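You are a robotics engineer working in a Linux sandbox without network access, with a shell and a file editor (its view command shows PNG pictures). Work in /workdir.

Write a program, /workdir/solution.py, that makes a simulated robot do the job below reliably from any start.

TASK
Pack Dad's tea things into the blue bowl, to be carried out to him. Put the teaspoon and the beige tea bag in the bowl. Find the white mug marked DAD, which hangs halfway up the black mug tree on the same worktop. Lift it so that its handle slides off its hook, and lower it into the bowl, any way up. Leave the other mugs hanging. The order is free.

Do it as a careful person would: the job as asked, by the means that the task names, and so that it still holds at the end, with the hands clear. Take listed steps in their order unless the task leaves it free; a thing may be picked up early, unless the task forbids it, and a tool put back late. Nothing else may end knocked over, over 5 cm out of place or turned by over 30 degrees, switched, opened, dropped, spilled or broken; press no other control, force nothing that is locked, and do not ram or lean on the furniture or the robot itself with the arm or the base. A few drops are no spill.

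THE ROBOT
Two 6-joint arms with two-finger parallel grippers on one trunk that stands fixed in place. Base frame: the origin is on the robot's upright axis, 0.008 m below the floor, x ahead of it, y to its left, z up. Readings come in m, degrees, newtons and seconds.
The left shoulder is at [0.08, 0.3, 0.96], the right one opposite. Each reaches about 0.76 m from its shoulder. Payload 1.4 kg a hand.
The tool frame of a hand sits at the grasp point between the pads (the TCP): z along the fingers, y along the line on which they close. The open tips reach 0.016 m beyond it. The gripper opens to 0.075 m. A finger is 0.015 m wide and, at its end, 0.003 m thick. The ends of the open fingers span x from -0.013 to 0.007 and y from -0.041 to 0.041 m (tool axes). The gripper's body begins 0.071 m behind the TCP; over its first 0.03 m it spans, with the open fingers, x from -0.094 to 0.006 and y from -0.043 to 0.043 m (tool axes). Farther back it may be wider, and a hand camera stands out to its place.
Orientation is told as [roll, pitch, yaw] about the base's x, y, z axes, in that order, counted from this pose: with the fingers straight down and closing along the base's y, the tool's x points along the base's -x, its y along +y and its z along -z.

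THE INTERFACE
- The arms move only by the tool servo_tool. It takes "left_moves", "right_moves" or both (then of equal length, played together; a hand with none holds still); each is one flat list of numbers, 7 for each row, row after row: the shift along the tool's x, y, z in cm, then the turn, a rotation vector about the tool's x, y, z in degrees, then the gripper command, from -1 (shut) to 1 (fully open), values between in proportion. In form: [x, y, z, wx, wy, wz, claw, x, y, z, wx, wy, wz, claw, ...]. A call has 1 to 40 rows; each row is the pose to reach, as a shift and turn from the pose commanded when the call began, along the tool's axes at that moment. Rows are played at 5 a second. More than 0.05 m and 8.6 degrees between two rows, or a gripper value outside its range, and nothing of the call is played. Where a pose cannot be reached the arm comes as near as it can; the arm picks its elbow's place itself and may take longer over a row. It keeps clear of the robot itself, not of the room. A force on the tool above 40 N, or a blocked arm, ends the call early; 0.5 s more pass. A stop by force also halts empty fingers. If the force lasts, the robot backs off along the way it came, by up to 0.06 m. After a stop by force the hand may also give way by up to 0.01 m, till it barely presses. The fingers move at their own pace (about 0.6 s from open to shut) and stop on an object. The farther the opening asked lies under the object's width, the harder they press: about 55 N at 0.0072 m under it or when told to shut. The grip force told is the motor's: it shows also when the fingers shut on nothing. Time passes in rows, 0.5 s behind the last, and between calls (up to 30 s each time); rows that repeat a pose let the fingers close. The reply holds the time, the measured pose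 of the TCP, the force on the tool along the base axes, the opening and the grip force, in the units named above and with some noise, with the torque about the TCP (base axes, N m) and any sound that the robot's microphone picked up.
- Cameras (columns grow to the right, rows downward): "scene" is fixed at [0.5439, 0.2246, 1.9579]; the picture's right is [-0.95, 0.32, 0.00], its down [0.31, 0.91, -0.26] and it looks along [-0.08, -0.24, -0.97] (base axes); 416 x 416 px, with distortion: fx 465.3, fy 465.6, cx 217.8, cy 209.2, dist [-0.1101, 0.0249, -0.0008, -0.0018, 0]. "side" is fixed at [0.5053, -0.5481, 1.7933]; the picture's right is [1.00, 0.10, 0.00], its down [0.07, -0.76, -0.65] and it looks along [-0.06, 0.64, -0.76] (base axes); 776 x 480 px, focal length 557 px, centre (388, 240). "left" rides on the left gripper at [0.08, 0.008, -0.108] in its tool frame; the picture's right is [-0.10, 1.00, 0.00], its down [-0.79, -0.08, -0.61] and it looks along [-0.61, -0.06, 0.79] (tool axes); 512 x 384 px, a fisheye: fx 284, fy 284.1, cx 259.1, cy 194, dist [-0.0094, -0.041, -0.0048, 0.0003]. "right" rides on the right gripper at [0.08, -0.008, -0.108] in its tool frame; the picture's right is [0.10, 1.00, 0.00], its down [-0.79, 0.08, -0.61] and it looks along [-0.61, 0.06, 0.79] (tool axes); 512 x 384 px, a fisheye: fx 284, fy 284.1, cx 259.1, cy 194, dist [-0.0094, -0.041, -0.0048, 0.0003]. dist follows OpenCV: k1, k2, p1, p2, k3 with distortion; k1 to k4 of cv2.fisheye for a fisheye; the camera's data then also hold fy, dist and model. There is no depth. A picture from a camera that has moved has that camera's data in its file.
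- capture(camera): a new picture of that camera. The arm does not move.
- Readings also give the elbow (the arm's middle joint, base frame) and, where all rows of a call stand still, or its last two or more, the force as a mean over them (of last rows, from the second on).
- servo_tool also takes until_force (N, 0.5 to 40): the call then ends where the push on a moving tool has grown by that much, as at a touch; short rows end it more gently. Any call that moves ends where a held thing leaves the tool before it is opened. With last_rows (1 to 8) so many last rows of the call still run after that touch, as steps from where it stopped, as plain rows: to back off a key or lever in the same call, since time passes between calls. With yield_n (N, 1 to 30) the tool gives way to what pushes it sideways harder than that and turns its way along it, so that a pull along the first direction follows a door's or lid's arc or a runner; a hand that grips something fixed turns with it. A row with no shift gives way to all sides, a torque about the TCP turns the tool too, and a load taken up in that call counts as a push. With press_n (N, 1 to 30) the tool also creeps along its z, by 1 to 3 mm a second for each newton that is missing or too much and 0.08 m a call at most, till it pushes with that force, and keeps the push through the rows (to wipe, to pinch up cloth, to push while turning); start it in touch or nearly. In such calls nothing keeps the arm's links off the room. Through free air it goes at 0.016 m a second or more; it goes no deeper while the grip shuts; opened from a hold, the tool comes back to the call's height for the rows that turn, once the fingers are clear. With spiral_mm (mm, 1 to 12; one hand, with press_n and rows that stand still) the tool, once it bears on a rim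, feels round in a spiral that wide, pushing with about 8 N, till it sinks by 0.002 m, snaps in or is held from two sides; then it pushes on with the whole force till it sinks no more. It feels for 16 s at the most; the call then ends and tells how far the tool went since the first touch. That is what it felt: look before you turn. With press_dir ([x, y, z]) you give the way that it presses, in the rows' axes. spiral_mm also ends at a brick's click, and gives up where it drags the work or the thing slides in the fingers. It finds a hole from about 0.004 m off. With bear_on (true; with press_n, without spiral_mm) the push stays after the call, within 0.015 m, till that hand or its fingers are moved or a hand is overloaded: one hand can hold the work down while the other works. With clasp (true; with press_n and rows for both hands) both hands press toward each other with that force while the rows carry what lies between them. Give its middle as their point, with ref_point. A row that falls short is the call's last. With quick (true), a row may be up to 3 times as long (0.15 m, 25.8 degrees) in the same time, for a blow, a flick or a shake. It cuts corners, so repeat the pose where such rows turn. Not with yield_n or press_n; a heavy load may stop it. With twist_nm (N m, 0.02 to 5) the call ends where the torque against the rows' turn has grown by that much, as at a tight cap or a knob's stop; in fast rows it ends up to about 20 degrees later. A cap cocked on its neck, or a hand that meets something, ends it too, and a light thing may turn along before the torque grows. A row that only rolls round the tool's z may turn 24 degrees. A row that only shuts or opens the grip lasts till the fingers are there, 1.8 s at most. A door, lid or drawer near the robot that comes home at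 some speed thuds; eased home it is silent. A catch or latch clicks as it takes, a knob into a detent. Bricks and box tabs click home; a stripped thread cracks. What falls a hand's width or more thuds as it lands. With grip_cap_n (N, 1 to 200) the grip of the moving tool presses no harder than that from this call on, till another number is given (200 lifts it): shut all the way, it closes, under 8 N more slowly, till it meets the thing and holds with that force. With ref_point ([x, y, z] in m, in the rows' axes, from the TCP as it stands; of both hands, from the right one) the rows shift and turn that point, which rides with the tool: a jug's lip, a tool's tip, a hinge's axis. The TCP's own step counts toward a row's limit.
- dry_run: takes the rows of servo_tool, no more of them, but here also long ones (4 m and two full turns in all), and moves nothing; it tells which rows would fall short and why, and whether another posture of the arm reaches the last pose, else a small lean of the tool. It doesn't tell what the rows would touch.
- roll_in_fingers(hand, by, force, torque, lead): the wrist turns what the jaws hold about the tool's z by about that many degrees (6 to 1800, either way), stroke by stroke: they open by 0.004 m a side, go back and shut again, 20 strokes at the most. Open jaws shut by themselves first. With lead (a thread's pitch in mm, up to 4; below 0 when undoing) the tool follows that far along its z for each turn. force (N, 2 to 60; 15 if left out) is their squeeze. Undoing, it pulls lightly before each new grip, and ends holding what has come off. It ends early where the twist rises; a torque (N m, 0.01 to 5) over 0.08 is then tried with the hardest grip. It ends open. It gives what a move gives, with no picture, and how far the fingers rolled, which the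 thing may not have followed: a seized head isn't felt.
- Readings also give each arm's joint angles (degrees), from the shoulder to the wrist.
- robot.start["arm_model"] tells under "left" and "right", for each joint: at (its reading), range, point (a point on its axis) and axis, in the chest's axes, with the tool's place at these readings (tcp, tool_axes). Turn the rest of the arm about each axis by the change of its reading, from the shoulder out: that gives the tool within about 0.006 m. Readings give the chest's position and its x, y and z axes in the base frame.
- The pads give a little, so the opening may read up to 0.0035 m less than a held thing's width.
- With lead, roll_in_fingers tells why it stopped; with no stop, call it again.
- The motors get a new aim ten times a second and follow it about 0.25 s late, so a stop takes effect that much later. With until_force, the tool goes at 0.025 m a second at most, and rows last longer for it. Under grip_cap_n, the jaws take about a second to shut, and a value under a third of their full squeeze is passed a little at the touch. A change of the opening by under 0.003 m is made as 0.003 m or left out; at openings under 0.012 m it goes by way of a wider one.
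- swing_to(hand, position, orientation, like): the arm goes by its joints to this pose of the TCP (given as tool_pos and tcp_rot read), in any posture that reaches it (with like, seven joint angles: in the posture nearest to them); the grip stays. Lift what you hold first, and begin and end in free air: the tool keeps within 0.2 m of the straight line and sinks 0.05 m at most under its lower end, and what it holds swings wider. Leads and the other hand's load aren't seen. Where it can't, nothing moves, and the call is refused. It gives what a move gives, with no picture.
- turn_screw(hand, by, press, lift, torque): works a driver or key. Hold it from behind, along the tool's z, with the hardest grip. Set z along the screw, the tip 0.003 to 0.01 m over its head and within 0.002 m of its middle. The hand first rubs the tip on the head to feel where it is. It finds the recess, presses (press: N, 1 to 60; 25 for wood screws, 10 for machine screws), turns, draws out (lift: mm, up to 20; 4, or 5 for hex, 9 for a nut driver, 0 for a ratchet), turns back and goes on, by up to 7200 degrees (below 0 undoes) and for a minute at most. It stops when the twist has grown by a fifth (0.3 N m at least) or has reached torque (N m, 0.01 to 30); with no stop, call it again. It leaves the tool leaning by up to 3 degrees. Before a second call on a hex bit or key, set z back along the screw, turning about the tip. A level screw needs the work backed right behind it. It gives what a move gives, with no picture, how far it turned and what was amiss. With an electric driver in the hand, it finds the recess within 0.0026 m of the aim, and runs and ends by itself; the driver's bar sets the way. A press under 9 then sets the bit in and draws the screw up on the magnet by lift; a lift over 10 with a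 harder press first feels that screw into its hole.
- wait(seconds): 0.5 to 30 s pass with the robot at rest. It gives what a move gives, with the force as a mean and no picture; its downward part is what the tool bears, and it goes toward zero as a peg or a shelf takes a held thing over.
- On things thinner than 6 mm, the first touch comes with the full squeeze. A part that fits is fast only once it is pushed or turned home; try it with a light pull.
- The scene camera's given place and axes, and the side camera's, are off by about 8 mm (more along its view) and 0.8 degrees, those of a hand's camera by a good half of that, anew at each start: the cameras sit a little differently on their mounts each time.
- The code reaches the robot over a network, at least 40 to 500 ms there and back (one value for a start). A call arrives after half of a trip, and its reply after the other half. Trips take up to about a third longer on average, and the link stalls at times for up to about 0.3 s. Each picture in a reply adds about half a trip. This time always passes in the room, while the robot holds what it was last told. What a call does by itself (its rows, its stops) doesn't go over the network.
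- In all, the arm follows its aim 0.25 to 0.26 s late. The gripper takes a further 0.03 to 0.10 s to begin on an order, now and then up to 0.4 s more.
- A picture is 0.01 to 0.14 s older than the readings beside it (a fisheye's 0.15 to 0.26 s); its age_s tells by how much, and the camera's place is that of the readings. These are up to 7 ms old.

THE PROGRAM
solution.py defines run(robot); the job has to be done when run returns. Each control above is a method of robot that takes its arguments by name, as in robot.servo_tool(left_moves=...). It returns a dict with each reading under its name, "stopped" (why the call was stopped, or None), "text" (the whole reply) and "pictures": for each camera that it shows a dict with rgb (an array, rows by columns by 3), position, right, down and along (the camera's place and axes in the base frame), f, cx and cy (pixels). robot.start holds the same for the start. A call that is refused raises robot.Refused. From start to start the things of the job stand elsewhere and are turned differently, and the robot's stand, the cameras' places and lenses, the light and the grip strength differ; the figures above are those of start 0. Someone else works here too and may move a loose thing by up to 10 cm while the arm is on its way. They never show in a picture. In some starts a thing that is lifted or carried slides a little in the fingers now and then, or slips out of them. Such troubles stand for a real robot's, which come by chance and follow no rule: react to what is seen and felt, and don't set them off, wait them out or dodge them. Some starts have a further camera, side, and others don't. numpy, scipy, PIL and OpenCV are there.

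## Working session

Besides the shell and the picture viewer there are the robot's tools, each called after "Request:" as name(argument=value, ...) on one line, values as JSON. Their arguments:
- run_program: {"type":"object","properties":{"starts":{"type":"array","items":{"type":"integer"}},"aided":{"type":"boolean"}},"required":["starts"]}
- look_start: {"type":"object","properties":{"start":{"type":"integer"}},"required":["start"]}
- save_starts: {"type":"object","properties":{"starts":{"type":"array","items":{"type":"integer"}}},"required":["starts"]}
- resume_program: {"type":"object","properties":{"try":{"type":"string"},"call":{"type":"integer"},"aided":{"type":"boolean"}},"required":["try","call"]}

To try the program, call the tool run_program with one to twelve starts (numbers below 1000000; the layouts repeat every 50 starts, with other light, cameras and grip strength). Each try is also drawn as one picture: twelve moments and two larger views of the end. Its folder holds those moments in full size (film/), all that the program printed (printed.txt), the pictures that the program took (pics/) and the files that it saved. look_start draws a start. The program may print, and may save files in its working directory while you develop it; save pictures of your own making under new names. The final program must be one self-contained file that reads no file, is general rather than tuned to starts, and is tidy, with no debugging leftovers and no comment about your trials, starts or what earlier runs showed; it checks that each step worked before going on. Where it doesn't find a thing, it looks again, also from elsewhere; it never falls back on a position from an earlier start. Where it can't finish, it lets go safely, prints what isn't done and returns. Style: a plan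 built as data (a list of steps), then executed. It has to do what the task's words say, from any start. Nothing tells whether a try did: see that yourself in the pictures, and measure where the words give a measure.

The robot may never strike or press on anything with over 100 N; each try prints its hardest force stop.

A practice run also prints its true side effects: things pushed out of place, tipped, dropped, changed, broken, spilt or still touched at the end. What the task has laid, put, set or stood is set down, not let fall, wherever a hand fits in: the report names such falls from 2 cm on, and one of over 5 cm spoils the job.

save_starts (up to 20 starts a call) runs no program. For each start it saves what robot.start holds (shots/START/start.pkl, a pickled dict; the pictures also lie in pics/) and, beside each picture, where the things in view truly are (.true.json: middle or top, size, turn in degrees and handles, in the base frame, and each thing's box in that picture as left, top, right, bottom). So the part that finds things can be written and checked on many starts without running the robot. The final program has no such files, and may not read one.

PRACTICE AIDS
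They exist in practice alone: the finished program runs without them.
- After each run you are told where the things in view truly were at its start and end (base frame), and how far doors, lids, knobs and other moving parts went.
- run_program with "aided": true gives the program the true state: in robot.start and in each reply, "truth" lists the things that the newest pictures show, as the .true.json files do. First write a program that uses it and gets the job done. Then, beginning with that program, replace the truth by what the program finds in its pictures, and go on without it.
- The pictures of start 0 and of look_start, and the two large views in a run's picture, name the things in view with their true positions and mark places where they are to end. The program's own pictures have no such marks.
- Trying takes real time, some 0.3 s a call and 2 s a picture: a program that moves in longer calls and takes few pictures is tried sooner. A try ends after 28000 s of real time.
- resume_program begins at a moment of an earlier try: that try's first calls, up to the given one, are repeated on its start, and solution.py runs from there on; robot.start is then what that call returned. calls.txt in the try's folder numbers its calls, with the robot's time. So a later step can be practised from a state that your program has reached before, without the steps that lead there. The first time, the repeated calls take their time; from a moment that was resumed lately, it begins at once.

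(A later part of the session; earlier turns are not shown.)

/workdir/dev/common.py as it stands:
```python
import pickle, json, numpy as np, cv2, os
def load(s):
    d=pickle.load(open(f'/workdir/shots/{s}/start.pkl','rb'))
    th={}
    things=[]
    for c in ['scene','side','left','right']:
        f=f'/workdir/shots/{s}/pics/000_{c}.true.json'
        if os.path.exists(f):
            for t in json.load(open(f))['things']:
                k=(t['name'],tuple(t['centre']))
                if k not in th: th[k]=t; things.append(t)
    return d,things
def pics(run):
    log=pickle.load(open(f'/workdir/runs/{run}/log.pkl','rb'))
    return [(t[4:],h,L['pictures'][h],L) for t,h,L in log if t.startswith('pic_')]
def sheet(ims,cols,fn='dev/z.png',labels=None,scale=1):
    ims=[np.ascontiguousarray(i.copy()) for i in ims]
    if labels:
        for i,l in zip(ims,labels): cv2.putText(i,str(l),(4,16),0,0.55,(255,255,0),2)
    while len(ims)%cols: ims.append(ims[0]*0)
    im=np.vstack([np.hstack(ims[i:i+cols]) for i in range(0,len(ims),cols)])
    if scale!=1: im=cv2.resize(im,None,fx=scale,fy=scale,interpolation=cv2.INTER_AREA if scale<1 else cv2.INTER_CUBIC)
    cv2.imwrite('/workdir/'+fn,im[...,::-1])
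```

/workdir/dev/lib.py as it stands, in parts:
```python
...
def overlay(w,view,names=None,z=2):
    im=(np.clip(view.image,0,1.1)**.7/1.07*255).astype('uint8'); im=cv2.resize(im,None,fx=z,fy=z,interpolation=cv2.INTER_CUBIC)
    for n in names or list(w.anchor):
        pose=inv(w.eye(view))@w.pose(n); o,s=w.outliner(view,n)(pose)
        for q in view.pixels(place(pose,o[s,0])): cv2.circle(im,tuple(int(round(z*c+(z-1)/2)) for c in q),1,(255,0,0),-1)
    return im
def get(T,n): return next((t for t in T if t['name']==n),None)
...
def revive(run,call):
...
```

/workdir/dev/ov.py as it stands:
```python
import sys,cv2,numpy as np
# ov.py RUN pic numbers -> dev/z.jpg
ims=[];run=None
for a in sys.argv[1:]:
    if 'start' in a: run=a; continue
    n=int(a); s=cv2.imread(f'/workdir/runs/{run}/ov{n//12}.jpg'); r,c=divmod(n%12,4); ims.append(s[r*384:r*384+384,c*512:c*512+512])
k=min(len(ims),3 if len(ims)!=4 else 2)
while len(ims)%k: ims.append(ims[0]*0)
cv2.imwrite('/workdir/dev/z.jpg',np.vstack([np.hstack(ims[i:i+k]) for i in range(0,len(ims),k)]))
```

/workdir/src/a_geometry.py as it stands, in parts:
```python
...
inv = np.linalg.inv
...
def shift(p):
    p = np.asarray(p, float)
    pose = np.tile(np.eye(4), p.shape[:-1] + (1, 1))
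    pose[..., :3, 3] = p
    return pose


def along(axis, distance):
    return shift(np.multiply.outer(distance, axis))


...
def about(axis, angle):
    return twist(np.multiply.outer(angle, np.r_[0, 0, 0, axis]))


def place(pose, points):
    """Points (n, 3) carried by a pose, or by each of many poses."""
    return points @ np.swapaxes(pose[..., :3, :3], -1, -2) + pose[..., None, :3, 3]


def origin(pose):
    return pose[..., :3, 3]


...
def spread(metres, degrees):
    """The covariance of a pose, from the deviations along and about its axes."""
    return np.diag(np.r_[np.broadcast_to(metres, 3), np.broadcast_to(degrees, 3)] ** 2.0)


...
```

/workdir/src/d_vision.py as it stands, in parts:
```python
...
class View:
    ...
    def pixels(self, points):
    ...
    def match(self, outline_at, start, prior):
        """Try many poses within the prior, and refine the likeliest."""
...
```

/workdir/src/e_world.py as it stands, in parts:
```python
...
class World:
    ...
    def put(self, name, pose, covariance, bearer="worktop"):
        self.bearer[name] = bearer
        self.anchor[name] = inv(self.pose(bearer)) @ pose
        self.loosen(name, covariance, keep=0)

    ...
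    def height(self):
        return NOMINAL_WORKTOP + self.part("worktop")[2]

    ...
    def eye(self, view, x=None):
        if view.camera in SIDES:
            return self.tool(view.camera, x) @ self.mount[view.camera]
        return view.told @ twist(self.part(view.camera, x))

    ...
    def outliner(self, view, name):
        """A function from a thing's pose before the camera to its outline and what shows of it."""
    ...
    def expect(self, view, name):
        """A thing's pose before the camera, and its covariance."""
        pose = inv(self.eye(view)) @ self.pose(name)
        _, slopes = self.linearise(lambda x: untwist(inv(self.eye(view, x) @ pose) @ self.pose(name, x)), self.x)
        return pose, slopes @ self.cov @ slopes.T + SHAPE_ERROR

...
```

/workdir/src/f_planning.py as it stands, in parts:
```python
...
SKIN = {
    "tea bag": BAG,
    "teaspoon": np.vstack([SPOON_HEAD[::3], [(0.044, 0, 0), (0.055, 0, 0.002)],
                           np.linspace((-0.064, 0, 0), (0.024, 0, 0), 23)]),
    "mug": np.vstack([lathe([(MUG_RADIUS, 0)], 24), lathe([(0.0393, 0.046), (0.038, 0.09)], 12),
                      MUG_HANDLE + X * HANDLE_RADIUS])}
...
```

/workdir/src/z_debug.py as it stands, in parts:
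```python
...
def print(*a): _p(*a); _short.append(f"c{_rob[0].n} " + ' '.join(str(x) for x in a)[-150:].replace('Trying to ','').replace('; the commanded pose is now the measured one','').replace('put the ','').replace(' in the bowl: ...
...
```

Request:
run_program(starts=[126,135,137,140,142,144,146,147,148,122,123,143])

```text
start 126: the program ran to its end; ended at 207 s after 118 calls; force stops 0; side effects: none; picture: runs/024_start126/film.png
truly, at the start (base frame, m): teaspoon middle [0.508, -0.03, 0.913], turned -177.0 degrees; cereal bowl middle [0.562, 0.081, 0.94], turned -97.0 degrees; tea bag middle [0.582, 0.209, 0.913], turned -22.0 degrees; mug middle [0.707, 0.185, 1.1], turned 158.0 degrees; microwave stop button middle [0.589, -0.453, 0.956], slid to -0.0 (shut 0.0, open 0.002); microwave start button middle [0.584, -0.497, 0.956], slid to -0.0 (shut 0.0, open 0.002); microwave time dial middle [0.578, -0.474, 1.058], turned to 0.0 degrees (shut 0.0, open 330.0); microwave door middle [0.632, -0.239, 1.053], turned to 0.0 degrees (shut 0.0, open 100.0); mug middle [0.764, 0.234, 0.985], turned 103.0 degrees; mug middle [0.723, 0.1, 0.985], turned -137.0 degrees; mug tree middle [0.782, 0.155, 1.116], turned -97.0 degrees
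truly, at the end (base frame, m): teaspoon middle [0.586, 0.114, 0.955], turned -169.0 degrees; cereal bowl middle [0.562, 0.081, 0.94], turned -97.0 degrees; tea bag middle [0.567, 0.078, 0.923], turned -33.0 degrees; mug middle [0.553, 0.062, 0.99], turned -148.0 degrees; microwave door middle [0.632, -0.239, 1.053], turned to 0.0 degrees (shut 0.0, open 100.0); microwave time dial middle [0.578, -0.474, 1.058], turned to 0.0 degrees (shut 0.0, open 330.0); microwave stop button middle [0.589, -0.453, 0.956], slid to -0.0 (shut 0.0, open 0.002); microwave start button middle [0.584, -0.497, 0.956], slid to -0.0 (shut 0.0, open 0.002)
truly, parts that move: microwave stop button slides from 0 (shut) to 2 (open) mm: -0 at the start, -0 to -0 on the way, -0 at the end; microwave start button slides from 0 (shut) to 2 (open) mm: -0 at the start, -0 to -0 on the way, -0 at the end; microwave time dial turns from 0 (shut) to 330 (open) degrees: 0 at the start, 0 to 0 on the way, 0 at the end; microwave door turns from 0 (shut) to 100 (open) degrees: 0 at the start, 0 to 0 on the way, 0 at the end; microwave turntable turns from 0 (shut) to 90 (open) degrees: 0 at the start, 0 to 0 on the way, 0 at the end; pan cupboard door turns from 0 (shut) to 108 (open) degrees: 0 at the start, 0 to 0 on the way, 0 at the end
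chg0.00 gap-1 bag:l t35 l0 s0 w46 chg0.73 gap-2 oon:r t25 l-0 s0 w6 chg0.43 dad[0.79 0.  ] mug:l t90 l0 s0 w10 gap4 chg0.87

start 135: the program ran to its end; ended at 278 s after 155 calls; force stops 0; side effects: none; picture: runs/024_start135/film.png
truly, at the start (base frame, m): teaspoon middle [0.554, -0.13, 0.914], turned -33.0 degrees; cereal bowl middle [0.572, 0.117, 0.941], turned -163.0 degrees; tea bag middle [0.616, 0.272, 0.914], turned 140.0 degrees; mug middle [0.722, 0.268, 1.102], turned 165.0 degrees; microwave stop button middle [0.678, -0.384, 0.957], slid to -0.0 (shut 0.0, open 0.002); microwave start button middle [0.677, -0.428, 0.957], slid to -0.0 (shut 0.0, open 0.002); microwave time dial middle [0.669, -0.406, 1.059], turned to 0.0 degrees (shut 0.0, open 330.0); microwave door middle [0.695, -0.167, 1.054], turned to 0.0 degrees (shut 0.0, open 100.0); mug middle [0.747, 0.185, 0.987], turned -130.0 degrees; mug middle [0.772, 0.323, 0.987], turned 110.0 degrees; mug tree middle [0.799, 0.247, 1.118], turned -90.0 degrees; bakeware cupboard door middle [0.538, -0.488, 0.51], turned to 0.0 degrees (shut 0.0, open 108.0)
truly, at the end (base frame, m): teaspoon middle [0.576, 0.155, 0.958], turned -66.0 degrees; cereal bowl middle [0.572, 0.117, 0.941], turned -163.0 degrees; tea bag middle [0.571, 0.117, 0.921], turned -178.0 degrees; mug middle [0.565, 0.108, 0.985], turned 123.0 degrees; microwave time dial middle [0.669, -0.406, 1.059], turned to 0.0 degrees (shut 0.0, open 330.0); microwave door middle [0.695, -0.167, 1.054], turned to 0.0 degrees (shut 0.0, open 100.0)
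truly, parts that move: microwave stop button slides from 0 (shut) to 2 (open) mm: -0 at the start, -0 to -0 on the way, -0 at the end; microwave start button slides from 0 (shut) to 2 (open) mm: -0 at the start, -0 to -0 on the way, -0 at the end; microwave time dial turns from 0 (shut) to 330 (open) degrees: 0 at the start, 0 to 0 on the way, 0 at the end; microwave door turns from 0 (shut) to 100 (open) degrees: 0 at the start, 0 to 0 on the way, 0 at the end; bakeware cupboard door turns from 0 (shut) to 108 (open) degrees: 0 at the start, 0 to 0 on the way, 0 at the end; microwave turntable turns from 0 (shut) to 90 (open) degrees: 0 at the start, 0 to 0 on the way, 0 at the end; pan cupboard door turns from 0 (shut) to 108 (open) degrees: 0 at the start, 0 to 0 on the way, 0 at the end
c65 teaspoon: the hand does not get to its place
chg0.00 gap-1 bag:l t35 l0 s0 w45 chg0.69 gap-1 gap-1 gap-2 oon:l t49 l-1 s2 w8 chg0.64 dad[0.6 0. ] mug:l t90 l0 s0 w10 gap-1 chg0.89

start 137: the program ran to its end; ended at 217 s after 120 calls; force stops 0; side effects: none; picture: runs/024_start137/film.png
truly, at the start (base frame, m): teaspoon middle [0.547, -0.243, 0.91], turned 43.0 degrees; cereal bowl middle [0.587, -0.071, 0.937], turned -90.0 degrees; tea bag middle [0.492, 0.137, 0.91], turned 144.0 degrees; mug middle [0.72, 0.05, 1.097], turned 165.0 degrees; microwave door middle [0.658, -0.325, 1.05], turned to 0.0 degrees (shut 0.0, open 100.0); microwave stop button middle [0.641, -0.543, 0.953], slid to -0.0 (shut 0.0, open 0.002); microwave start button middle [0.64, -0.587, 0.953], slid to -0.0 (shut 0.0, open 0.002); microwave time dial middle [0.631, -0.565, 1.055], turned to 0.0 degrees (shut 0.0, open 330.0); pan cupboard door middle [0.503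, -0.126, 0.505], turned to 0.0 degrees (shut 0.0, open 108.0); microwave turntable middle [0.833, -0.334, 0.955], turned to 0.0 degrees (shut 0.0, open 90.0); mug middle [0.77, 0.104, 0.982], turned 110.0 degrees
truly, at the end (base frame, m): teaspoon middle [0.552, -0.054, 0.953], turned -66.0 degrees; cereal bowl middle [0.587, -0.071, 0.937], turned -91.0 degrees; tea bag middle [0.586, -0.07, 0.917], turned 150.0 degrees; mug middle [0.591, -0.08, 0.981], turned 168.0 degrees; microwave door middle [0.658, -0.325, 1.05], turned to 0.0 degrees (shut 0.0, open 100.0)
truly, parts that move: microwave door turns from 0 (shut) to 100 (open) degrees: 0 at the start, 0 to 0 on the way, 0 at the end; microwave stop button slides from 0 (shut) to 2 (open) mm: -0 at the start, -0 to -0 on the way, -0 at the end; microwave start button slides from 0 (shut) to 2 (open) mm: -0 at the start, -0 to -0 on the way, -0 at the end; microwave time dial turns from 0 (shut) to 330 (open) degrees: 0 at the start, 0 to 0 on the way, 0 at the end; pan cupboard door turns from 0 (shut) to 108 (open) degrees: 0 at the start, 0 to 0 on the way, 0 at the end; microwave turntable turns from 0 (shut) to 90 (open) degrees: 0 at the start, 0 to 0 on the way, 0 at the end
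chg0.00 gap-2 bag:l t35 l-0 s5 w45 chg0.40 gap-1 oon:r t25 l-0 s0 w6 chg0.48 dad[0.82 0.  ] mug:l t90 l0 s0 w10 gap3 chg0.87

start 140: the program ran to its end; ended at 238 s after 138 calls; force stops 0; side effects: none; picture: runs/024_start140/film.png
truly, at the start (base frame, m): teaspoon middle [0.621, -0.183, 0.921], turned -137.0 degrees; cereal bowl middle [0.584, 0.029, 0.948], turned 166.0 degrees; tea bag middle [0.681, 0.182, 0.921], turned 16.0 degrees; mug middle [0.747, 0.162, 1.108], turned 160.0 degrees; microwave stop button middle [0.651, -0.452, 0.964], slid to -0.0 (shut 0.0, open 0.002); microwave start button middle [0.647, -0.496, 0.964], slid to -0.0 (shut 0.0, open 0.002); microwave door middle [0.687, -0.237, 1.061], turned to 0.0 degrees (shut 0.0, open 100.0); microwave time dial middle [0.64, -0.473, 1.066], turned to 0.0 degrees (shut 0.0, open 330.0); mug middle [0.802, 0.212, 0.993], turned 105.0 degrees; mug middle [0.765, 0.077, 0.993], turned -135.0 degrees
truly, at the end (base frame, m): teaspoon middle [0.603, 0.011, 0.96], turned 176.0 degrees; cereal bowl middle [0.583, 0.03, 0.948], turned 169.0 degrees; tea bag middle [0.591, 0.022, 0.933], turned -28.0 degrees; mug middle [0.576, 0.055, 1.004], turned 118.0 degrees
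truly, parts that move: microwave stop button slides from 0 (shut) to 2 (open) mm: -0 at the start, -0 to -0 on the way, -0 at the end; microwave start button slides from 0 (shut) to 2 (open) mm: -0 at the start, -0 to -0 on the way, -0 at the end; microwave door turns from 0 (shut) to 100 (open) degrees: 0 at the start, 0 to 0 on the way, 0 at the end; microwave time dial turns from 0 (shut) to 330 (open) degrees: 0 at the start, 0 to 0 on the way, 0 at the end; microwave turntable turns from 0 (shut) to 90 (open) degrees: 0 at the start, 0 to 0 on the way, 0 at the end; pan cupboard door turns from 0 (shut) to 108 (open) degrees: 0 at the start, 0 to 0 on the way, 0 at the end
c61 teaspoon: stopped in row 8 (right hand): the held thing left the tool
chg0.00 gap-1 bag:l t45 l-2 s5 w44 chg0.69 gap-2 gap-3 oon:r t40 l0 s0 w6 chg0.45 dad[0.78 0.  ] mug:l t90 l0 s0 w10 gap12 chg0.93

start 142: the program ran to its end; ended at 257 s after 123 calls; force stops 0; side effects: none; picture: runs/024_start142/film.png
truly, at the start (base frame, m): teaspoon middle [0.54, -0.169, 0.912], turned -62.0 degrees; cereal bowl middle [0.546, -0.004, 0.939], turned -174.0 degrees; tea bag middle [0.61, 0.143, 0.912], turned 12.0 degrees; mug middle [0.732, 0.106, 1.1], turned 162.0 degrees; microwave stop button middle [0.616, -0.481, 0.956], slid to -0.0 (shut 0.0, open 0.002); microwave door middle [0.644, -0.265, 1.052], turned to 0.0 degrees (shut 0.0, open 100.0); microwave start button middle [0.613, -0.525, 0.956], slid to -0.0 (shut 0.0, open 0.002); microwave time dial middle [0.605, -0.502, 1.057], turned to 0.0 degrees (shut 0.0, open 330.0); mug middle [0.785, 0.158, 0.985], turned 107.0 degrees
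truly, at the end (base frame, m): teaspoon middle [0.542, 0.027, 0.951], turned -55.0 degrees; cereal bowl middle [0.546, -0.005, 0.939], turned -176.0 degrees; tea bag middle [0.536, 0.005, 0.925], turned -38.0 degrees; mug middle [0.535, -0.022, 0.979], turned 167.0 degrees; microwave door middle [0.644, -0.265, 1.052], turned to 0.0 degrees (shut 0.0, open 100.0); microwave time dial middle [0.605, -0.502, 1.057], turned to 0.0 degrees (shut 0.0, open 330.0); microwave stop button middle [0.616, -0.481, 0.956], slid to -0.0 (shut 0.0, open 0.002)
truly, parts that move: microwave stop button slides from 0 (shut) to 2 (open) mm: -0 at the start, -0 to -0 on the way, -0 at the end; microwave door turns from 0 (shut) to 100 (open) degrees: 0 at the start, 0 to 0 on the way, 0 at the end; microwave start button slides from 0 (shut) to 2 (open) mm: -0 at the start, -0 to -0 on the way, -0 at the end; microwave time dial turns from 0 (shut) to 330 (open) degrees: 0 at the start, 0 to 0 on the way, 0 at the end; microwave turntable turns from 0 (shut) to 90 (open) degrees: 0 at the start, 0 to 0 on the way, 0 at the end; pan cupboard door turns from 0 (shut) to 108 (open) degrees: 0 at the start, 0 to 0 on the way, 0 at the end
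chg0.00 gap-1 bag:l t35 l0 s0 w44 chg0.44 gap-3 oon:r t35 l0 s15 w21 chg0.29 dad[0.65 0.  ] mug:l t90 l0 s0 w10 gap-2 chg0.84

start 144: the program ran to its end; ended at 327 s after 155 calls; force stops 0; side effects: none; picture: runs/024_start144/film.png
truly, at the start (base frame, m): teaspoon middle [0.504, -0.319, 0.911], turned 111.0 degrees; cereal bowl middle [0.53, -0.107, 0.938], turned 172.0 degrees; tea bag middle [0.56, 0.176, 0.911], turned -119.0 degrees; mug middle [0.677, 0.051, 1.098], turned 160.0 degrees; microwave stop button middle [0.589, -0.504, 0.954], slid to -0.0 (shut 0.0, open 0.002); microwave door middle [0.624, -0.289, 1.051], turned to 0.0 degrees (shut 0.0, open 100.0); microwave start button middle [0.586, -0.548, 0.954], slid to -0.0 (shut 0.0, open 0.002); microwave time dial middle [0.579, -0.525, 1.056], turned to 0.0 degrees (shut 0.0, open 330.0); mug middle [0.731, 0.101, 0.983], turned 105.0 degrees
truly, at the end (base frame, m): teaspoon middle [0.562, -0.123, 0.954], turned 102.0 degrees; cereal bowl middle [0.53, -0.107, 0.938], turned 172.0 degrees; tea bag middle [0.53, -0.107, 0.918], turned -111.0 degrees; mug middle [0.508, -0.113, 0.985], turned 159.0 degrees; microwave door middle [0.624, -0.289, 1.051], turned to 0.0 degrees (shut 0.0, open 100.0); microwave time dial middle [0.579, -0.525, 1.056], turned to 0.0 degrees (shut 0.0, open 330.0)
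truly, parts that move: microwave stop button slides from 0 (shut) to 2 (open) mm: -0 at the start, -0 to -0 on the way, -0 at the end; microwave door turns from 0 (shut) to 100 (open) degrees: 0 at the start, 0 to 0 on the way, 0 at the end; microwave start button slides from 0 (shut) to 2 (open) mm: -0 at the start, -0 to -0 on the way, -0 at the end; microwave time dial turns from 0 (shut) to 330 (open) degrees: 0 at the start, 0 to 0 on the way, 0 at the end; microwave turntable turns from 0 (shut) to 90 (open) degrees: 0 at the start, 0 to 0 on the way, 0 at the end; pan cupboard door turns from 0 (shut) to 108 (open) degrees: 0 at the start, 0 to 0 on the way, 0 at the end
c61 teaspoon: stopped in row 6 (right hand): the held thing left the tool
c70 teaspoon: the teaspoon lies otherwise than the grip was planned for
chg0.00 gap-0 bag:l t25 l-0 s10 w44 chg0.81 gap-3 gap-2 oon:r t40 l-4 s45 w21 chg0.92 dad[0.8 0. ] mug:l t90 l0 s0 w10 gap10 chg0.88

start 146: the program ran to its end; ended at 252 s after 117 calls; force stops 0; side effects: none; picture: runs/024_start146/film.png
truly, at the start (base frame, m): teaspoon middle [0.492, -0.138, 0.915], turned 97.0 degrees; cereal bowl middle [0.54, 0.063, 0.942], turned -91.0 degrees; tea bag middle [0.492, 0.193, 0.915], turned -156.0 degrees; mug middle [0.673, 0.182, 1.103], turned 164.0 degrees; microwave stop button middle [0.627, -0.38, 0.959], slid to -0.0 (shut 0.0, open 0.002); microwave start button middle [0.626, -0.424, 0.959], slid to -0.0 (shut 0.0, open 0.002); mug middle [0.724, 0.236, 0.988], turned 109.0 degrees; microwave time dial middle [0.617, -0.402, 1.06], turned to 0.0 degrees (shut 0.0, open 330.0); mug middle [0.698, 0.099, 0.988], turned -131.0 degrees; mug tree middle [0.75, 0.16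, 1.119], turned -91.0 degrees; microwave door middle [0.645, -0.162, 1.055], turned to 0.0 degrees (shut 0.0, open 100.0)
truly, at the end (base frame, m): teaspoon middle [0.536, 0.111, 0.962], turned -33.0 degrees; cereal bowl middle [0.54, 0.063, 0.942], turned -91.0 degrees; tea bag middle [0.539, 0.062, 0.922], turned -100.0 degrees; mug middle [0.543, 0.064, 0.982], turned 76.0 degrees; microwave time dial middle [0.617, -0.402, 1.06], turned to 0.0 degrees (shut 0.0, open 330.0); microwave door middle [0.645, -0.162, 1.055], turned to 0.0 degrees (shut 0.0, open 100.0); microwave stop button middle [0.627, -0.38, 0.959], slid to -0.0 (shut 0.0, open 0.002); microwave start button middle [0.626, -0.424, 0.959], slid to -0.0 (shut 0.0, open 0.002)
truly, parts that move: microwave stop button slides from 0 (shut) to 2 (open) mm: -0 at the start, -0 to -0 on the way, -0 at the end; microwave start button slides from 0 (shut) to 2 (open) mm: -0 at the start, -0 to -0 on the way, -0 at the end; microwave time dial turns from 0 (shut) to 330 (open) degrees: 0 at the start, 0 to 0 on the way, 0 at the end; microwave door turns from 0 (shut) to 100 (open) degrees: 0 at the start, 0 to 0 on the way, 0 at the end; pan cupboard door turns from 0 (shut) to 108 (open) degrees: 0 at the start, 0 to 0 on the way, 0 at the end; microwave turntable turns from 0 (shut) to 90 (open) degrees: 0 at the start, 0 to 0 on the way, 0 at the end
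chg0.00 gap-1 bag:l t20 l-0 s0 w45 chg0.47 gap-3 oon:r t40 l0 s6 w6 chg0.49 dad[0.57 0.31] mug:l t90 l0 s0 w10 gap3 chg0.87

start 147: the program ran to its end; ended at 218 s after 117 calls; force stops 0; side effects: none; picture: runs/024_start147/film.png
truly, at the start (base frame, m): teaspoon middle [0.536, -0.165, 0.922], turned 91.0 degrees; cereal bowl middle [0.547, 0.111, 0.949], turned 3.0 degrees; tea bag middle [0.648, 0.255, 0.922], turned 90.0 degrees; mug middle [0.709, 0.242, 1.109], turned 164.0 degrees; microwave stop button middle [0.657, -0.407, 0.965], slid to -0.0 (shut 0.0, open 0.002); microwave start button middle [0.657, -0.451, 0.965], slid to -0.0 (shut 0.0, open 0.002); microwave time dial middle [0.648, -0.429, 1.067], turned to 0.0 degrees (shut 0.0, open 330.0); microwave door middle [0.677, -0.19, 1.062], turned to 0.0 degrees (shut 0.0, open 100.0); mug middle [0.76, 0.296, 0.994], turned 109.0 degrees; mug middle [0.733, 0.159, 0.994], turned -131.0 degrees; mug tree middle [0.786, 0.22, 1.126], turned -91.0 degrees; bakeware cupboard door middle [0.517, -0.51, 0.517], turned to 0.0 degrees (shut 0.0, open 108.0)
truly, at the end (base frame, m): teaspoon middle [0.56, 0.092, 0.959], turned 106.0 degrees; cereal bowl middle [0.547, 0.111, 0.949], turned 3.0 degrees; tea bag middle [0.552, 0.099, 0.934], turned 115.0 degrees; mug middle [0.545, 0.132, 1.003], turned 90.0 degrees; microwave door middle [0.677, -0.19, 1.062], turned to 0.0 degrees (shut 0.0, open 100.0); microwave time dial middle [0.648, -0.429, 1.067], turned to 0.0 degrees (shut 0.0, open 330.0)
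truly, parts that move: microwave stop button slides from 0 (shut) to 2 (open) mm: -0 at the start, -0 to -0 on the way, -0 at the end; microwave start button slides from 0 (shut) to 2 (open) mm: -0 at the start, -0 to -0 on the way, -0 at the end; microwave time dial turns from 0 (shut) to 330 (open) degrees: 0 at the start, 0 to 0 on the way, 0 at the end; microwave door turns from 0 (shut) to 100 (open) degrees: 0 at the start, 0 to 0 on the way, 0 at the end; bakeware cupboard door turns from 0 (shut) to 108 (open) degrees: 0 at the start, 0 to 0 on the way, 0 at the end; microwave turntable turns from 0 (shut) to 90 (open) degrees: 0 at the start, 0 to 0 on the way, 0 at the end; pan cupboard door turns from 0 (shut) to 108 (open) degrees: 0 at the start, 0 to 0 on the way, 0 at the end
chg0.00 gap-1 bag:l t45 l0 s0 w44 chg0.57 gap-1 oon:r t40 l0 s12 w6 chg0.83 dad[0.63 0.3 ] mug:l t90 l0 s0 w10 gap19 chg0.90

start 148: the program ran to its end; ended at 291 s after 135 calls; force stops 0; side effects: none; picture: runs/024_start148/film.png
truly, at the start (base frame, m): teaspoon middle [0.541, -0.204, 0.912], turned 67.0 degrees; cereal bowl middle [0.547, 0.021, 0.939], turned -90.0 degrees; tea bag middle [0.547, 0.214, 0.912], turned -33.0 degrees; mug middle [0.679, 0.142, 1.099], turned 165.0 degrees; microwave stop button middle [0.667, -0.45, 0.955], slid to -0.0 (shut 0.0, open 0.002); microwave door middle [0.683, -0.233, 1.052], turned to 0.0 degrees (shut 0.0, open 100.0); microwave start button middle [0.666, -0.494, 0.955], slid to -0.0 (shut 0.0, open 0.002); microwave time dial middle [0.657, -0.472, 1.057], turned to 0.0 degrees (shut 0.0, open 330.0); mug middle [0.729, 0.197, 0.984], turned 110.0 degrees; mug middle [0.705, 0.059, 0.984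], turned -130.0 degrees; mug tree middle [0.756, 0.121, 1.116], turned -90.0 degrees
truly, at the end (base frame, m): teaspoon middle [0.547, 0.063, 0.957], turned -34.0 degrees; cereal bowl middle [0.546, 0.021, 0.939], turned -90.0 degrees; tea bag middle [0.547, 0.022, 0.919], turned -29.0 degrees; mug middle [0.536, 0.009, 0.98], turned 179.0 degrees; microwave door middle [0.683, -0.233, 1.052], turned to 0.0 degrees (shut 0.0, open 100.0)
truly, parts that move: microwave stop button slides from 0 (shut) to 2 (open) mm: -0 at the start, -0 to -0 on the way, -0 at the end; microwave door turns from 0 (shut) to 100 (open) degrees: 0 at the start, 0 to 0 on the way, 0 at the end; microwave start button slides from 0 (shut) to 2 (open) mm: -0 at the start, -0 to -0 on the way, -0 at the end; microwave time dial turns from 0 (shut) to 330 (open) degrees: 0 at the start, 0 to 0 on the way, 0 at the end; microwave turntable turns from 0 (shut) to 90 (open) degrees: 0 at the start, 0 to 0 on the way, 0 at the end; pan cupboard door turns from 0 (shut) to 108 (open) degrees: 0 at the start, 0 to 0 on the way, 0 at the end; left fryer dial turns from 0 (shut) to 270 (open) degrees: 0 at the start, 0 to 0 on the way, 0 at the end
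c45 teaspoon: the teaspoon lies otherwise than the grip was planned for
chg0.00 gap-0 bag:l t40 l0 s0 w44 chg0.42 gap1 oon:r t30 l0 s0 w8 chg0.45 dad[0.9 0. ] mug:l t91 l-0 s0 w10 gap5 chg0.87

start 122: the program ran to its end; ended at 228 s after 124 calls; force stops 0; side effects: none; picture: runs/024_start122/film.png
truly, at the start (base frame, m): teaspoon middle [0.649, -0.1, 0.923], turned 111.0 degrees; cereal bowl middle [0.642, 0.08, 0.95], turned -89.0 degrees; tea bag middle [0.567, 0.209, 0.923], turned -116.0 degrees; mug middle [0.773, 0.203, 1.11], turned 166.0 degrees; microwave stop button middle [0.686, -0.391, 0.966], slid to -0.0 (shut 0.0, open 0.002); microwave start button middle [0.686, -0.435, 0.966], slid to -0.0 (shut 0.0, open 0.002); microwave time dial middle [0.677, -0.413, 1.068], turned to 0.0 degrees (shut 0.0, open 330.0); microwave door middle [0.699, -0.173, 1.063], turned to 0.0 degrees (shut 0.0, open 100.0); bakeware cupboard door middle [0.548, -0.498, 0.518], turned to 0.0 degrees (shut 0.0, open 108.0); mug middle [0.822, 0.258, 0.995], turned 111.0 degrees
truly, at the end (base frame, m): teaspoon middle [0.666, 0.101, 0.965], turned -152.0 degrees; cereal bowl middle [0.64, 0.081, 0.95], turned -86.0 degrees; tea bag middle [0.641, 0.081, 0.93], turned -102.0 degrees; mug middle [0.62, 0.079, 0.995], turned 103.0 degrees; microwave door middle [0.699, -0.173, 1.063], turned to -0.0 degrees (shut 0.0, open 100.0); microwave time dial middle [0.677, -0.413, 1.068], turned to 0.0 degrees (shut 0.0, open 330.0)
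truly, parts that move: microwave stop button slides from 0 (shut) to 2 (open) mm: -0 at the start, -0 to -0 on the way, -0 at the end; microwave start button slides from 0 (shut) to 2 (open) mm: -0 at the start, -0 to -0 on the way, -0 at the end; microwave time dial turns from 0 (shut) to 330 (open) degrees: 0 at the start, 0 to 0 on the way, 0 at the end; microwave door turns from 0 (shut) to 100 (open) degrees: 0 at the start, 0 to 0 on the way, -0 at the end; bakeware cupboard door turns from 0 (shut) to 108 (open) degrees: 0 at the start, 0 to 0 on the way, 0 at the end; microwave turntable turns from 0 (shut) to 90 (open) degrees: 0 at the start, 0 to 0 on the way, 0 at the end; pan cupboard door turns from 0 (shut) to 108 (open) degrees: 0 at the start, 0 to 0 on the way, 0 at the end
chg0.00 gap-0 bag:l t25 l0 s0 w44 chg0.42 gap-4 oon:l t50 l8 s30 w21 chg0.35 dad[0.75 0.  ] mug:l t90 l-0 s0 w10 gap0 chg0.94

start 123: the program ran to its end; ended at 268 s after 137 calls; force stops 0; side effects: none; picture: runs/024_start123/film.png
truly, at the start (base frame, m): teaspoon middle [0.605, -0.165, 0.911], turned -10.0 degrees; cereal bowl middle [0.555, -0.056, 0.939], turned -89.0 degrees; tea bag middle [0.523, 0.084, 0.911], turned -74.0 degrees; mug middle [0.685, 0.067, 1.099], turned 166.0 degrees; microwave door middle [0.668, -0.369, 1.052], turned to 0.0 degrees (shut 0.0, open 100.0); microwave stop button middle [0.655, -0.586, 0.955], slid to -0.0 (shut 0.0, open 0.002); mug middle [0.735, 0.123, 0.984], turned 111.0 degrees; pan cupboard door middle [0.51, -0.173, 0.507], turned to 0.0 degrees (shut 0.0, open 108.0); microwave start button middle [0.656, -0.63, 0.955], slid to -0.0 (shut 0.0, open 0.002); microwave time dial middle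 [0.647, -0.609, 1.056], turned to 0.0 degrees (shut 0.0, open 330.0); mug tree middle [0.763, 0.048, 1.115], turned -89.0 degrees
truly, at the end (base frame, m): teaspoon middle [0.53, -0.151, 0.917], turned 11.0 degrees; cereal bowl middle [0.557, -0.053, 0.939], turned -87.0 degrees; tea bag middle [0.557, -0.053, 0.918], turned -25.0 degrees; mug middle [0.551, -0.045, 0.973], turned 119.0 degrees; microwave door middle [0.668, -0.369, 1.052], turned to 0.0 degrees (shut 0.0, open 100.0)
truly, parts that move: microwave door turns from 0 (shut) to 100 (open) degrees: 0 at the start, 0 to 0 on the way, 0 at the end; microwave stop button slides from 0 (shut) to 2 (open) mm: -0 at the start, -0 to -0 on the way, -0 at the end; pan cupboard door turns from 0 (shut) to 108 (open) degrees: 0 at the start, 0 to 0 on the way, 0 at the end; microwave start button slides from 0 (shut) to 2 (open) mm: -0 at the start, -0 to -0 on the way, -0 at the end; microwave time dial turns from 0 (shut) to 330 (open) degrees: 0 at the start, 0 to 0 on the way, 0 at the end; microwave turntable turns from 0 (shut) to 90 (open) degrees: 0 at the start, 0 to 0 on the way, 0 at the end
c66 teaspoon: found no clear way for the arm
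c81 teaspoon: stopped in row 6 (right hand): the held thing left the tool
c90 The teaspoon has fallen into the bowl
chg0.00 gap-2 bag:l t45 l-0 s0 w44 chg0.66 gap-3 oon:r t60 l0 s18 w10 chg0.07 chg0.07 dad[0.89 0.3 ] mug:l t91 l0 s0 w10 gap-7 chg0.91

start 143: the program ran to its end; ended at 215 s after 121 calls; force stops 0; side effects: none; picture: runs/024_start143/film.png
truly, at the start (base frame, m): teaspoon middle [0.686, -0.173, 0.919], turned -141.0 degrees; cereal bowl middle [0.579, -0.02, 0.946], turned -45.0 degrees; tea bag middle [0.496, 0.069, 0.919], turned -143.0 degrees; mug middle [0.587, 0.159, 1.107], turned -150.0 degrees; mug middle [0.584, 0.234, 0.992], turned 155.0 degrees; mug tree middle [0.657, 0.199, 1.123], turned -45.0 degrees; mug middle [0.664, 0.119, 0.992], turned -85.0 degrees; mug middle [0.678, 0.277, 1.107], turned 75.0 degrees
truly, at the end (base frame, m): teaspoon middle [0.616, -0.018, 0.96], turned -144.0 degrees; cereal bowl middle [0.579, -0.02, 0.946], turned -45.0 degrees; tea bag middle [0.581, -0.005, 0.932], turned -102.0 degrees; mug middle [0.552, -0.037, 1.001], turned 169.0 degrees; mug middle [0.584, 0.234, 0.992], turned 155.0 degrees; mug middle [0.678, 0.277, 1.107], turned 75.0 degrees; mug tree middle [0.657, 0.199, 1.123], turned -45.0 degrees; mug middle [0.664, 0.119, 0.992], turned -85.0 degrees
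truly, parts that move: microwave door turns from 0 (shut) to 100 (open) degrees: 0 at the start, 0 to 0 on the way, 0 at the end; microwave turntable turns from 0 (shut) to 90 (open) degrees: 0 at the start, 0 to 0 on the way, 0 at the end; microwave stop button slides from 0 (shut) to 2 (open) mm: -0 at the start, -0 to -0 on the way, -0 at the end; microwave time dial turns from 0 (shut) to 330 (open) degrees: 0 at the start, 0 to 0 on the way, 0 at the end; microwave start button slides from 0 (shut) to 2 (open) mm: -0 at the start, -0 to -0 on the way, -0 at the end; pan cupboard door turns from 0 (shut) to 108 (open) degrees: 0 at the start, 0 to 0 on the way, 0 at the end
chg0.00 gap-2 bag:l t20 l0 s0 w44 chg0.80 gap-3 oon:r t50 l0 s6 w6 chg0.58 dad[0.74 0.  ] mug:r t91 l0 s0 w10 gap8 chg0.92
```

```bash
cd /workdir && sed -n '/> take teaspoon/,/> read_mugs/p' runs/024_start123/detail.txt | cut -c1-150; cd dev; python3 - <<'E'
from lib import *
st,log=pickle.load(open('/workdir/runs/024_start123/log.pkl','rb'))
ims=[]
for c in range(60,92):
    k,kw,L=log[c-1]
    if k=='capture': print(c,kw)
E
```

```text
> take teaspoon
     c61 r n1 at [ 0.546 -0.14   0.011] miss [0 0 0] 0.0 b [-0.1 -0.3  0.1] F [-3  0  3] w 0.0096 g 29
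     c62 r n4 at [ 0.531 -0.125  0.019] miss [-1  1  0] 0.3 b [-0.1 -0.3  0.1] F [ 1 -1 -3] w 0.0096 g 28
  pic18 c63 right bowl+0.92/0.4 room+1.00/0.5 spoon.1.00/0.5 |  dad [0.7 0.3]
     c64 r n7 at [ 0.506 -0.129  0.047] miss [2 2 4] 1.0 b [-0.1 -0.3  0.3] F [ 3  0 -2] w 0.0096 g 29
  pic19 c65 right bowl+0.94/0.7 tree.0.36/0.3 room+0.89/0.3 spoon.0.89/0.3 |  dad [0.7 0.3]
> carry teaspoon
  pic20 c66 scene bowl+1.00/1.0 tree+0.84/0.4 room+0.88/0.7 spoon+0.95/0.7 |  dad [0.7 0.3]
Trying to put the teaspoon in the bowl: found no clear way for the arm
     c67 r n1 at [ 0.506 -0.129  0.047] miss [0 0 0] 0.0 b [-0.1 -0.4 -0.1] F [ 1 -1 -3] w 0.0096 g 28
     c68 r n8 at [ 0.482 -0.133  0.092] miss [ 0  0 -2] 0.4 b [-0.1 -0.4 -0.1] F [ 0 -1 -3] w 0.0096 g 29
> carry teaspoon
  pic21 c69 scene bowl+1.00/1.0 tree+0.86/0.4 room+0.88/0.8 spoon+0.92/0.9 |  dad [0.7 0.3]
     c70 r n26 at [ 0.528 -0.214  0.153] miss [ 0 -1  1] 0.4 b [-0.  -0.2 -0.1] F [-6 -1 -5] w 0.0096 g 29
  pic22 c71 right bowl+0.84/0.7 room+0.71/0.5 spoon.0.71/0.5 |  dad [0.7 0.3]
> set_down teaspoon
     c72 r n12 at [ 0.498 -0.102  0.122] miss [-2  3 -9] 1.3 b [-0.  -0.2 -0.1] F [5 2 5] w 0.0096 g 29
     c73 r n3 at [ 0.499 -0.102  0.12 ] miss [-2  2 -7] 1.7 b [-0.  -0.2 -0.1] F [4 1 7] w 0.0099 g 30
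     c74 r n3 at [ 0.499 -0.102  0.12 ] miss [-3  2 -7] 1.3 b [ 0.4 -0.3  0.4] F [-4 -2  0] w 0.0099 g 29
     c75 r n3 at [ 0.499 -0.102  0.119] miss [-2  2 -6] 1.4 b [0.4 0.4 0.1] F [3 2 7] w 0.0099 g 29
     c76 r n3 at [ 0.497 -0.101  0.118] miss [-1  2 -5] 1.0 b [0.6 0.5 0.4] F [-1 -2  4] w 0.0099 g 30
     c77 r n2 at [ 0.497 -0.101  0.118] miss [-1  1 -5] 0.9 b [0.9 0.4 0.5] F [-3 -2  3] w 0.0099 g 30
     c78 r n2 at [ 0.497 -0.102  0.118] miss [-1  2 -4] 0.9 b [1.2 0.4 0.6] F [-5 -2  3] w 0.0099 g 30
  pic23 c79 right bowl+0.81/0.8 tree.0.87/0.2 room+0.99/0.4 spoon.0.99/0.4 |  dad [0.7 0.3]
     c80 r n10 at [ 0.499 -0.106  0.11 ] miss [ -3   6 -21] 3.4 b [-0.  -0.2 -0.1] F [2 2 6] w 0.0099 g 30
   STOP stopped in row 6 (right hand): the held thing left the tool; the commanded pose is now the measured one
Trying to put the teaspoon in the bowl: stopped in row 6 (right hand): the held thing left the tool; the commanded pose is now the measured one
     c82 r n1 at [ 0.495 -0.098  0.077] miss [0 0 0] 0.0 b [ 1.1  0.2 -0.1] F [0 1 1] w 0.0 g 27
     c83 r n1 at [ 0.495 -0.098  0.077] miss [0 0 0] 0.0 b [ 1.1  0.2 -0.1] F [ 1 -2  0] w 0.026 g 0
     c84 r n9 at [ 0.477 -0.093  0.125] miss [ 2 -5 10] 1.9 b [ 1.1  0.2 -0.1] F [-4 -4 -3] w 0.026 g 0
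> locate teaspoon
     c85 r n18 at [ 0.264 -0.244  0.208] miss [ 1 -1  1] 0.6 b [ 0.2  0.1 -0.1] F [0 2 3] w 0.026 g 0
  pic24 c86 scene bowl+0.98/1.0 tree+0.85/0.4 room+0.89/0.8 |  dad [0.7 0.3]
  pic25 c87 side bowl+0.91/1.0 tree+0.72/0.9 room+1.00/0.5 |  dad [0.89 0.3 ]
  pic26 c88 left bowl+0.79/1.0 tree+0.84/1.0 room+1.00/1.0 |  dad [0.89 0.3 ]
  pic27 c89 right bowl+0.85/1.0 tree+0.80/0.7 room+0.97/0.8 |  dad [0.89 0.3 ]
  pic28 c90 scene bowl+0.98/1.0 tree+0.83/0.4 room+0.89/0.8 |  dad [0.89 0.3 ]
The teaspoon has fallen into the bowl
> confirm teaspoon
  pic29 c91 scene bowl+0.98/1.0 tree+0.83/0.4 room+0.89/0.8 spoonX0.35/0.7 |  dad [0.89 0.3 ]
  pic30 c92 scene bowl+0.98/1.0 tree+0.83/0.4 room+0.89/0.8 spoonX0.29/0.6 |  dad [0.89 0.3 ]
> read_mugs mug
63 {'camera': 'right'}
65 {'camera': 'right'}
66 {'camera': 'scene'}
69 {'camera': 'scene'}
71 {'camera': 'right'}
79 {'camera': 'right'}
86 {'camera': 'scene'}
87 {'camera': 'side'}
88 {'camera': 'left'}
89 {'camera': 'right'}
90 {'camera': 'scene'}
91 {'camera': 'scene'}
```

```bash
cd /workdir/dev; python3 ov.py 024_start123 17 18 19 22 23 25; python3 - <<'E'
from lib import *
ims=[]
for c in (41,66,69,86,87):
    S=pickle.load(open('/workdir/runs/024_start123/states.pkl','rb')); c=min(S,key=lambda k:abs(k-c))
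    w,v,L=revive('024_start123',c); p=v.pixels(place(inv(w.eye(v)),np.array([[.55,-.11,.93]])))[0]; im=overlay(w,v,['bowl'],1)
    ims.append(cv2.resize(cv2.getRectSubPix(im,(130,130),tuple(map(float,p))),(307,307),interpolation=cv2.INTER_CUBIC))
row=np.hstack(ims)[...,::-1]; z=cv2.imread('z.jpg'); cv2.imwrite('z.jpg',np.vstack([z[:,:1535],row]))
E
```

```text
(no output)
```

View /workdir/dev/z.jpg

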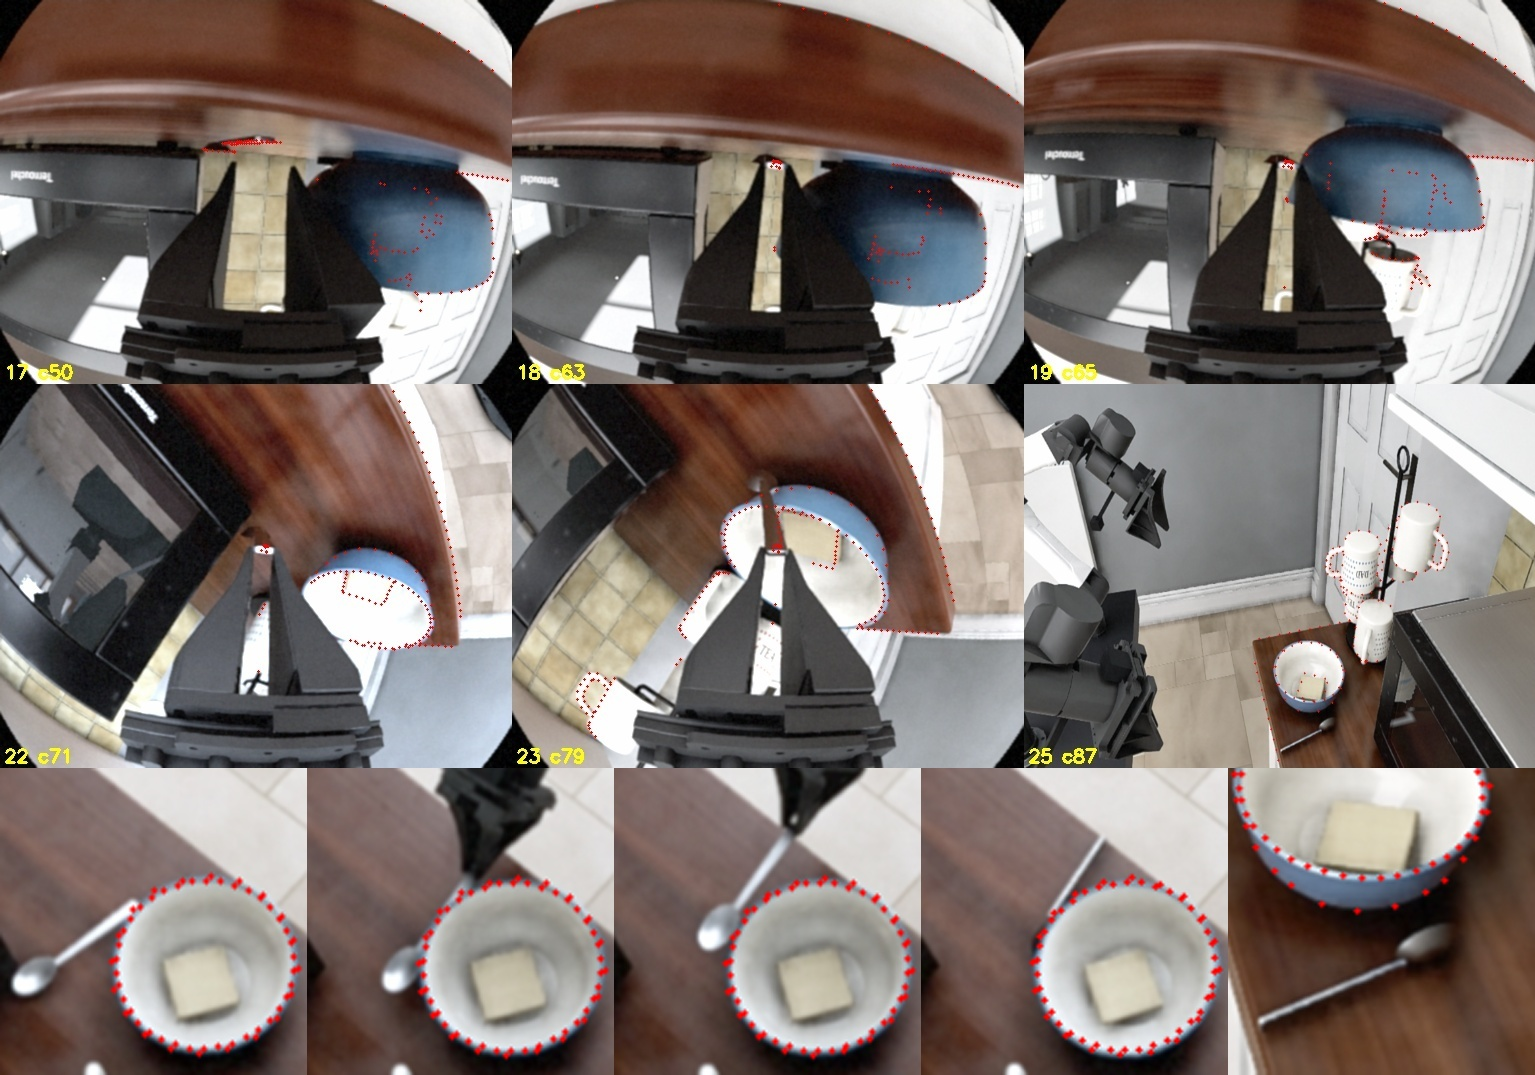

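```bash
cd /workdir && cat runs/0[12]*/printed.txt | grep -o 'chg[0-9.]*' | sort | uniq -c | head -22 | tr '\n' ' '; echo; cd dev; cat > fs.py <<'E'
from lib import *
run='024_start123'; ims=[]
for c in (86,87,88,89):
    w,v,L=revive(run,c); 
    for roll in (0,45,90,135,180,-135,-45):
        P=shift((.53,-.151,w.height()))@about(Z,11)@about(X,roll); P=along(Z,w.height()-place(P,SKIN['teaspoon'])[:,2].min())@P
        w.put('teaspoon',P,spread((.006,.006,.0004),(.3,.3,4))); m=v.match(w.outliner(v,'teaspoon'),*w.expect(v,'teaspoon')); print(f'{roll}:{m.support:.2f}/{m.share:.2f}',end=' ')
    print(v.camera)
    p=v.pixels(place(inv(w.eye(v)),origin(P)[None]))[0]; im=overlay(w,v,['bowl'],1); ims.append(cv2.resize(cv2.getRectSubPix(im,(90,90),tuple(map(float,p))),(360,360),interpolation=cv2.INTER_CUBIC))
cv2.imwrite('z.jpg',np.hstack(ims)[...,::-1])
E
python3 fs.py; grep -h -o 'teaspoon middle[^;]*' ../runs/*/calls.txt 2>/dev/null | head -3; python3 - <<'E'
import pickle,glob,numpy as np
for f in sorted(glob.glob('/workdir/runs/0[012]*/log.pkl')):
    try: st,log=pickle.load(open(f,'rb'))
    except Exception: continue
    if 'truth' not in st: continue
    T=[t for t in st['truth'] if t['name']=='teaspoon']
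    if not T: continue
    z0=T[0]['centre'][2]; seen=set()
    for i,(k,kw,L) in enumerate(log):
        for t in L.get('truth') or []:
            if t['name']=='teaspoon' and abs(t['foot_top_z'][0]-T[0]['foot_top_z'][0])<.002 and t['centre'][2]-z0>.0015 and min(np.linalg.norm(np.array(L[h+'_tool_pos'])-t['centre']) if h+'_tool_pos' in L else 1 for h in ('left','right'))>.15:
                key=tuple(np.round(t['centre'],3))
                if key not in seen: seen.add(key); print(f.split('/')[3],i+1,t['centre'],t['size'],t['foot_top_z'])
E
```

```text
     66 chg0.00       1 chg0.02       2 chg0.07       2 chg0.21       1 chg0.23       2 chg0.24       3 chg0.26       1 chg0.27       3 chg0.28       2 chg0.29       1 chg0.30       1 chg0.33       1 chg0.34       4 chg0.35       4 chg0.36       1 chg0.37       2 chg0.38       2 chg0.39       3 chg0.40       4 chg0.41       6 chg0.42       8 chg0.43 
0:0.41/0.81 45:0.54/1.00 90:0.00/1.00 135:0.35/0.82 180:0.41/0.79 -135:0.67/0.75 -45:0.38/0.78 scene
0:0.45/1.00 45:0.45/1.00 90:0.39/1.00 135:0.39/1.00 180:0.39/1.00 -135:0.45/1.00 -45:0.03/1.00 side
0:0.48/0.76 45:0.56/0.66 90:0.60/0.66 135:0.62/0.68 180:0.58/0.79 -135:0.50/0.72 -45:0.56/0.66 left
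0:0.42/1.00 45:0.43/1.00 90:0.46/1.00 135:0.72/1.00 180:0.40/1.00 -135:0.46/1.00 -45:0.67/1.00 right
016_start22 210 [0.654, -0.079, 0.945] [0.128, 0.022, 0.007] [0.919, 0.97]
017_start22 119 [0.65, -0.073, 0.947] [0.128, 0.022, 0.007] [0.92, 0.974]
019_start17 100 [0.591, 0.013, 0.945] [0.128, 0.022, 0.007] [0.918, 0.973]
020_start33 65 [0.546, 0.009, 0.982] [0.128, 0.022, 0.007] [0.918, 1.046]
```

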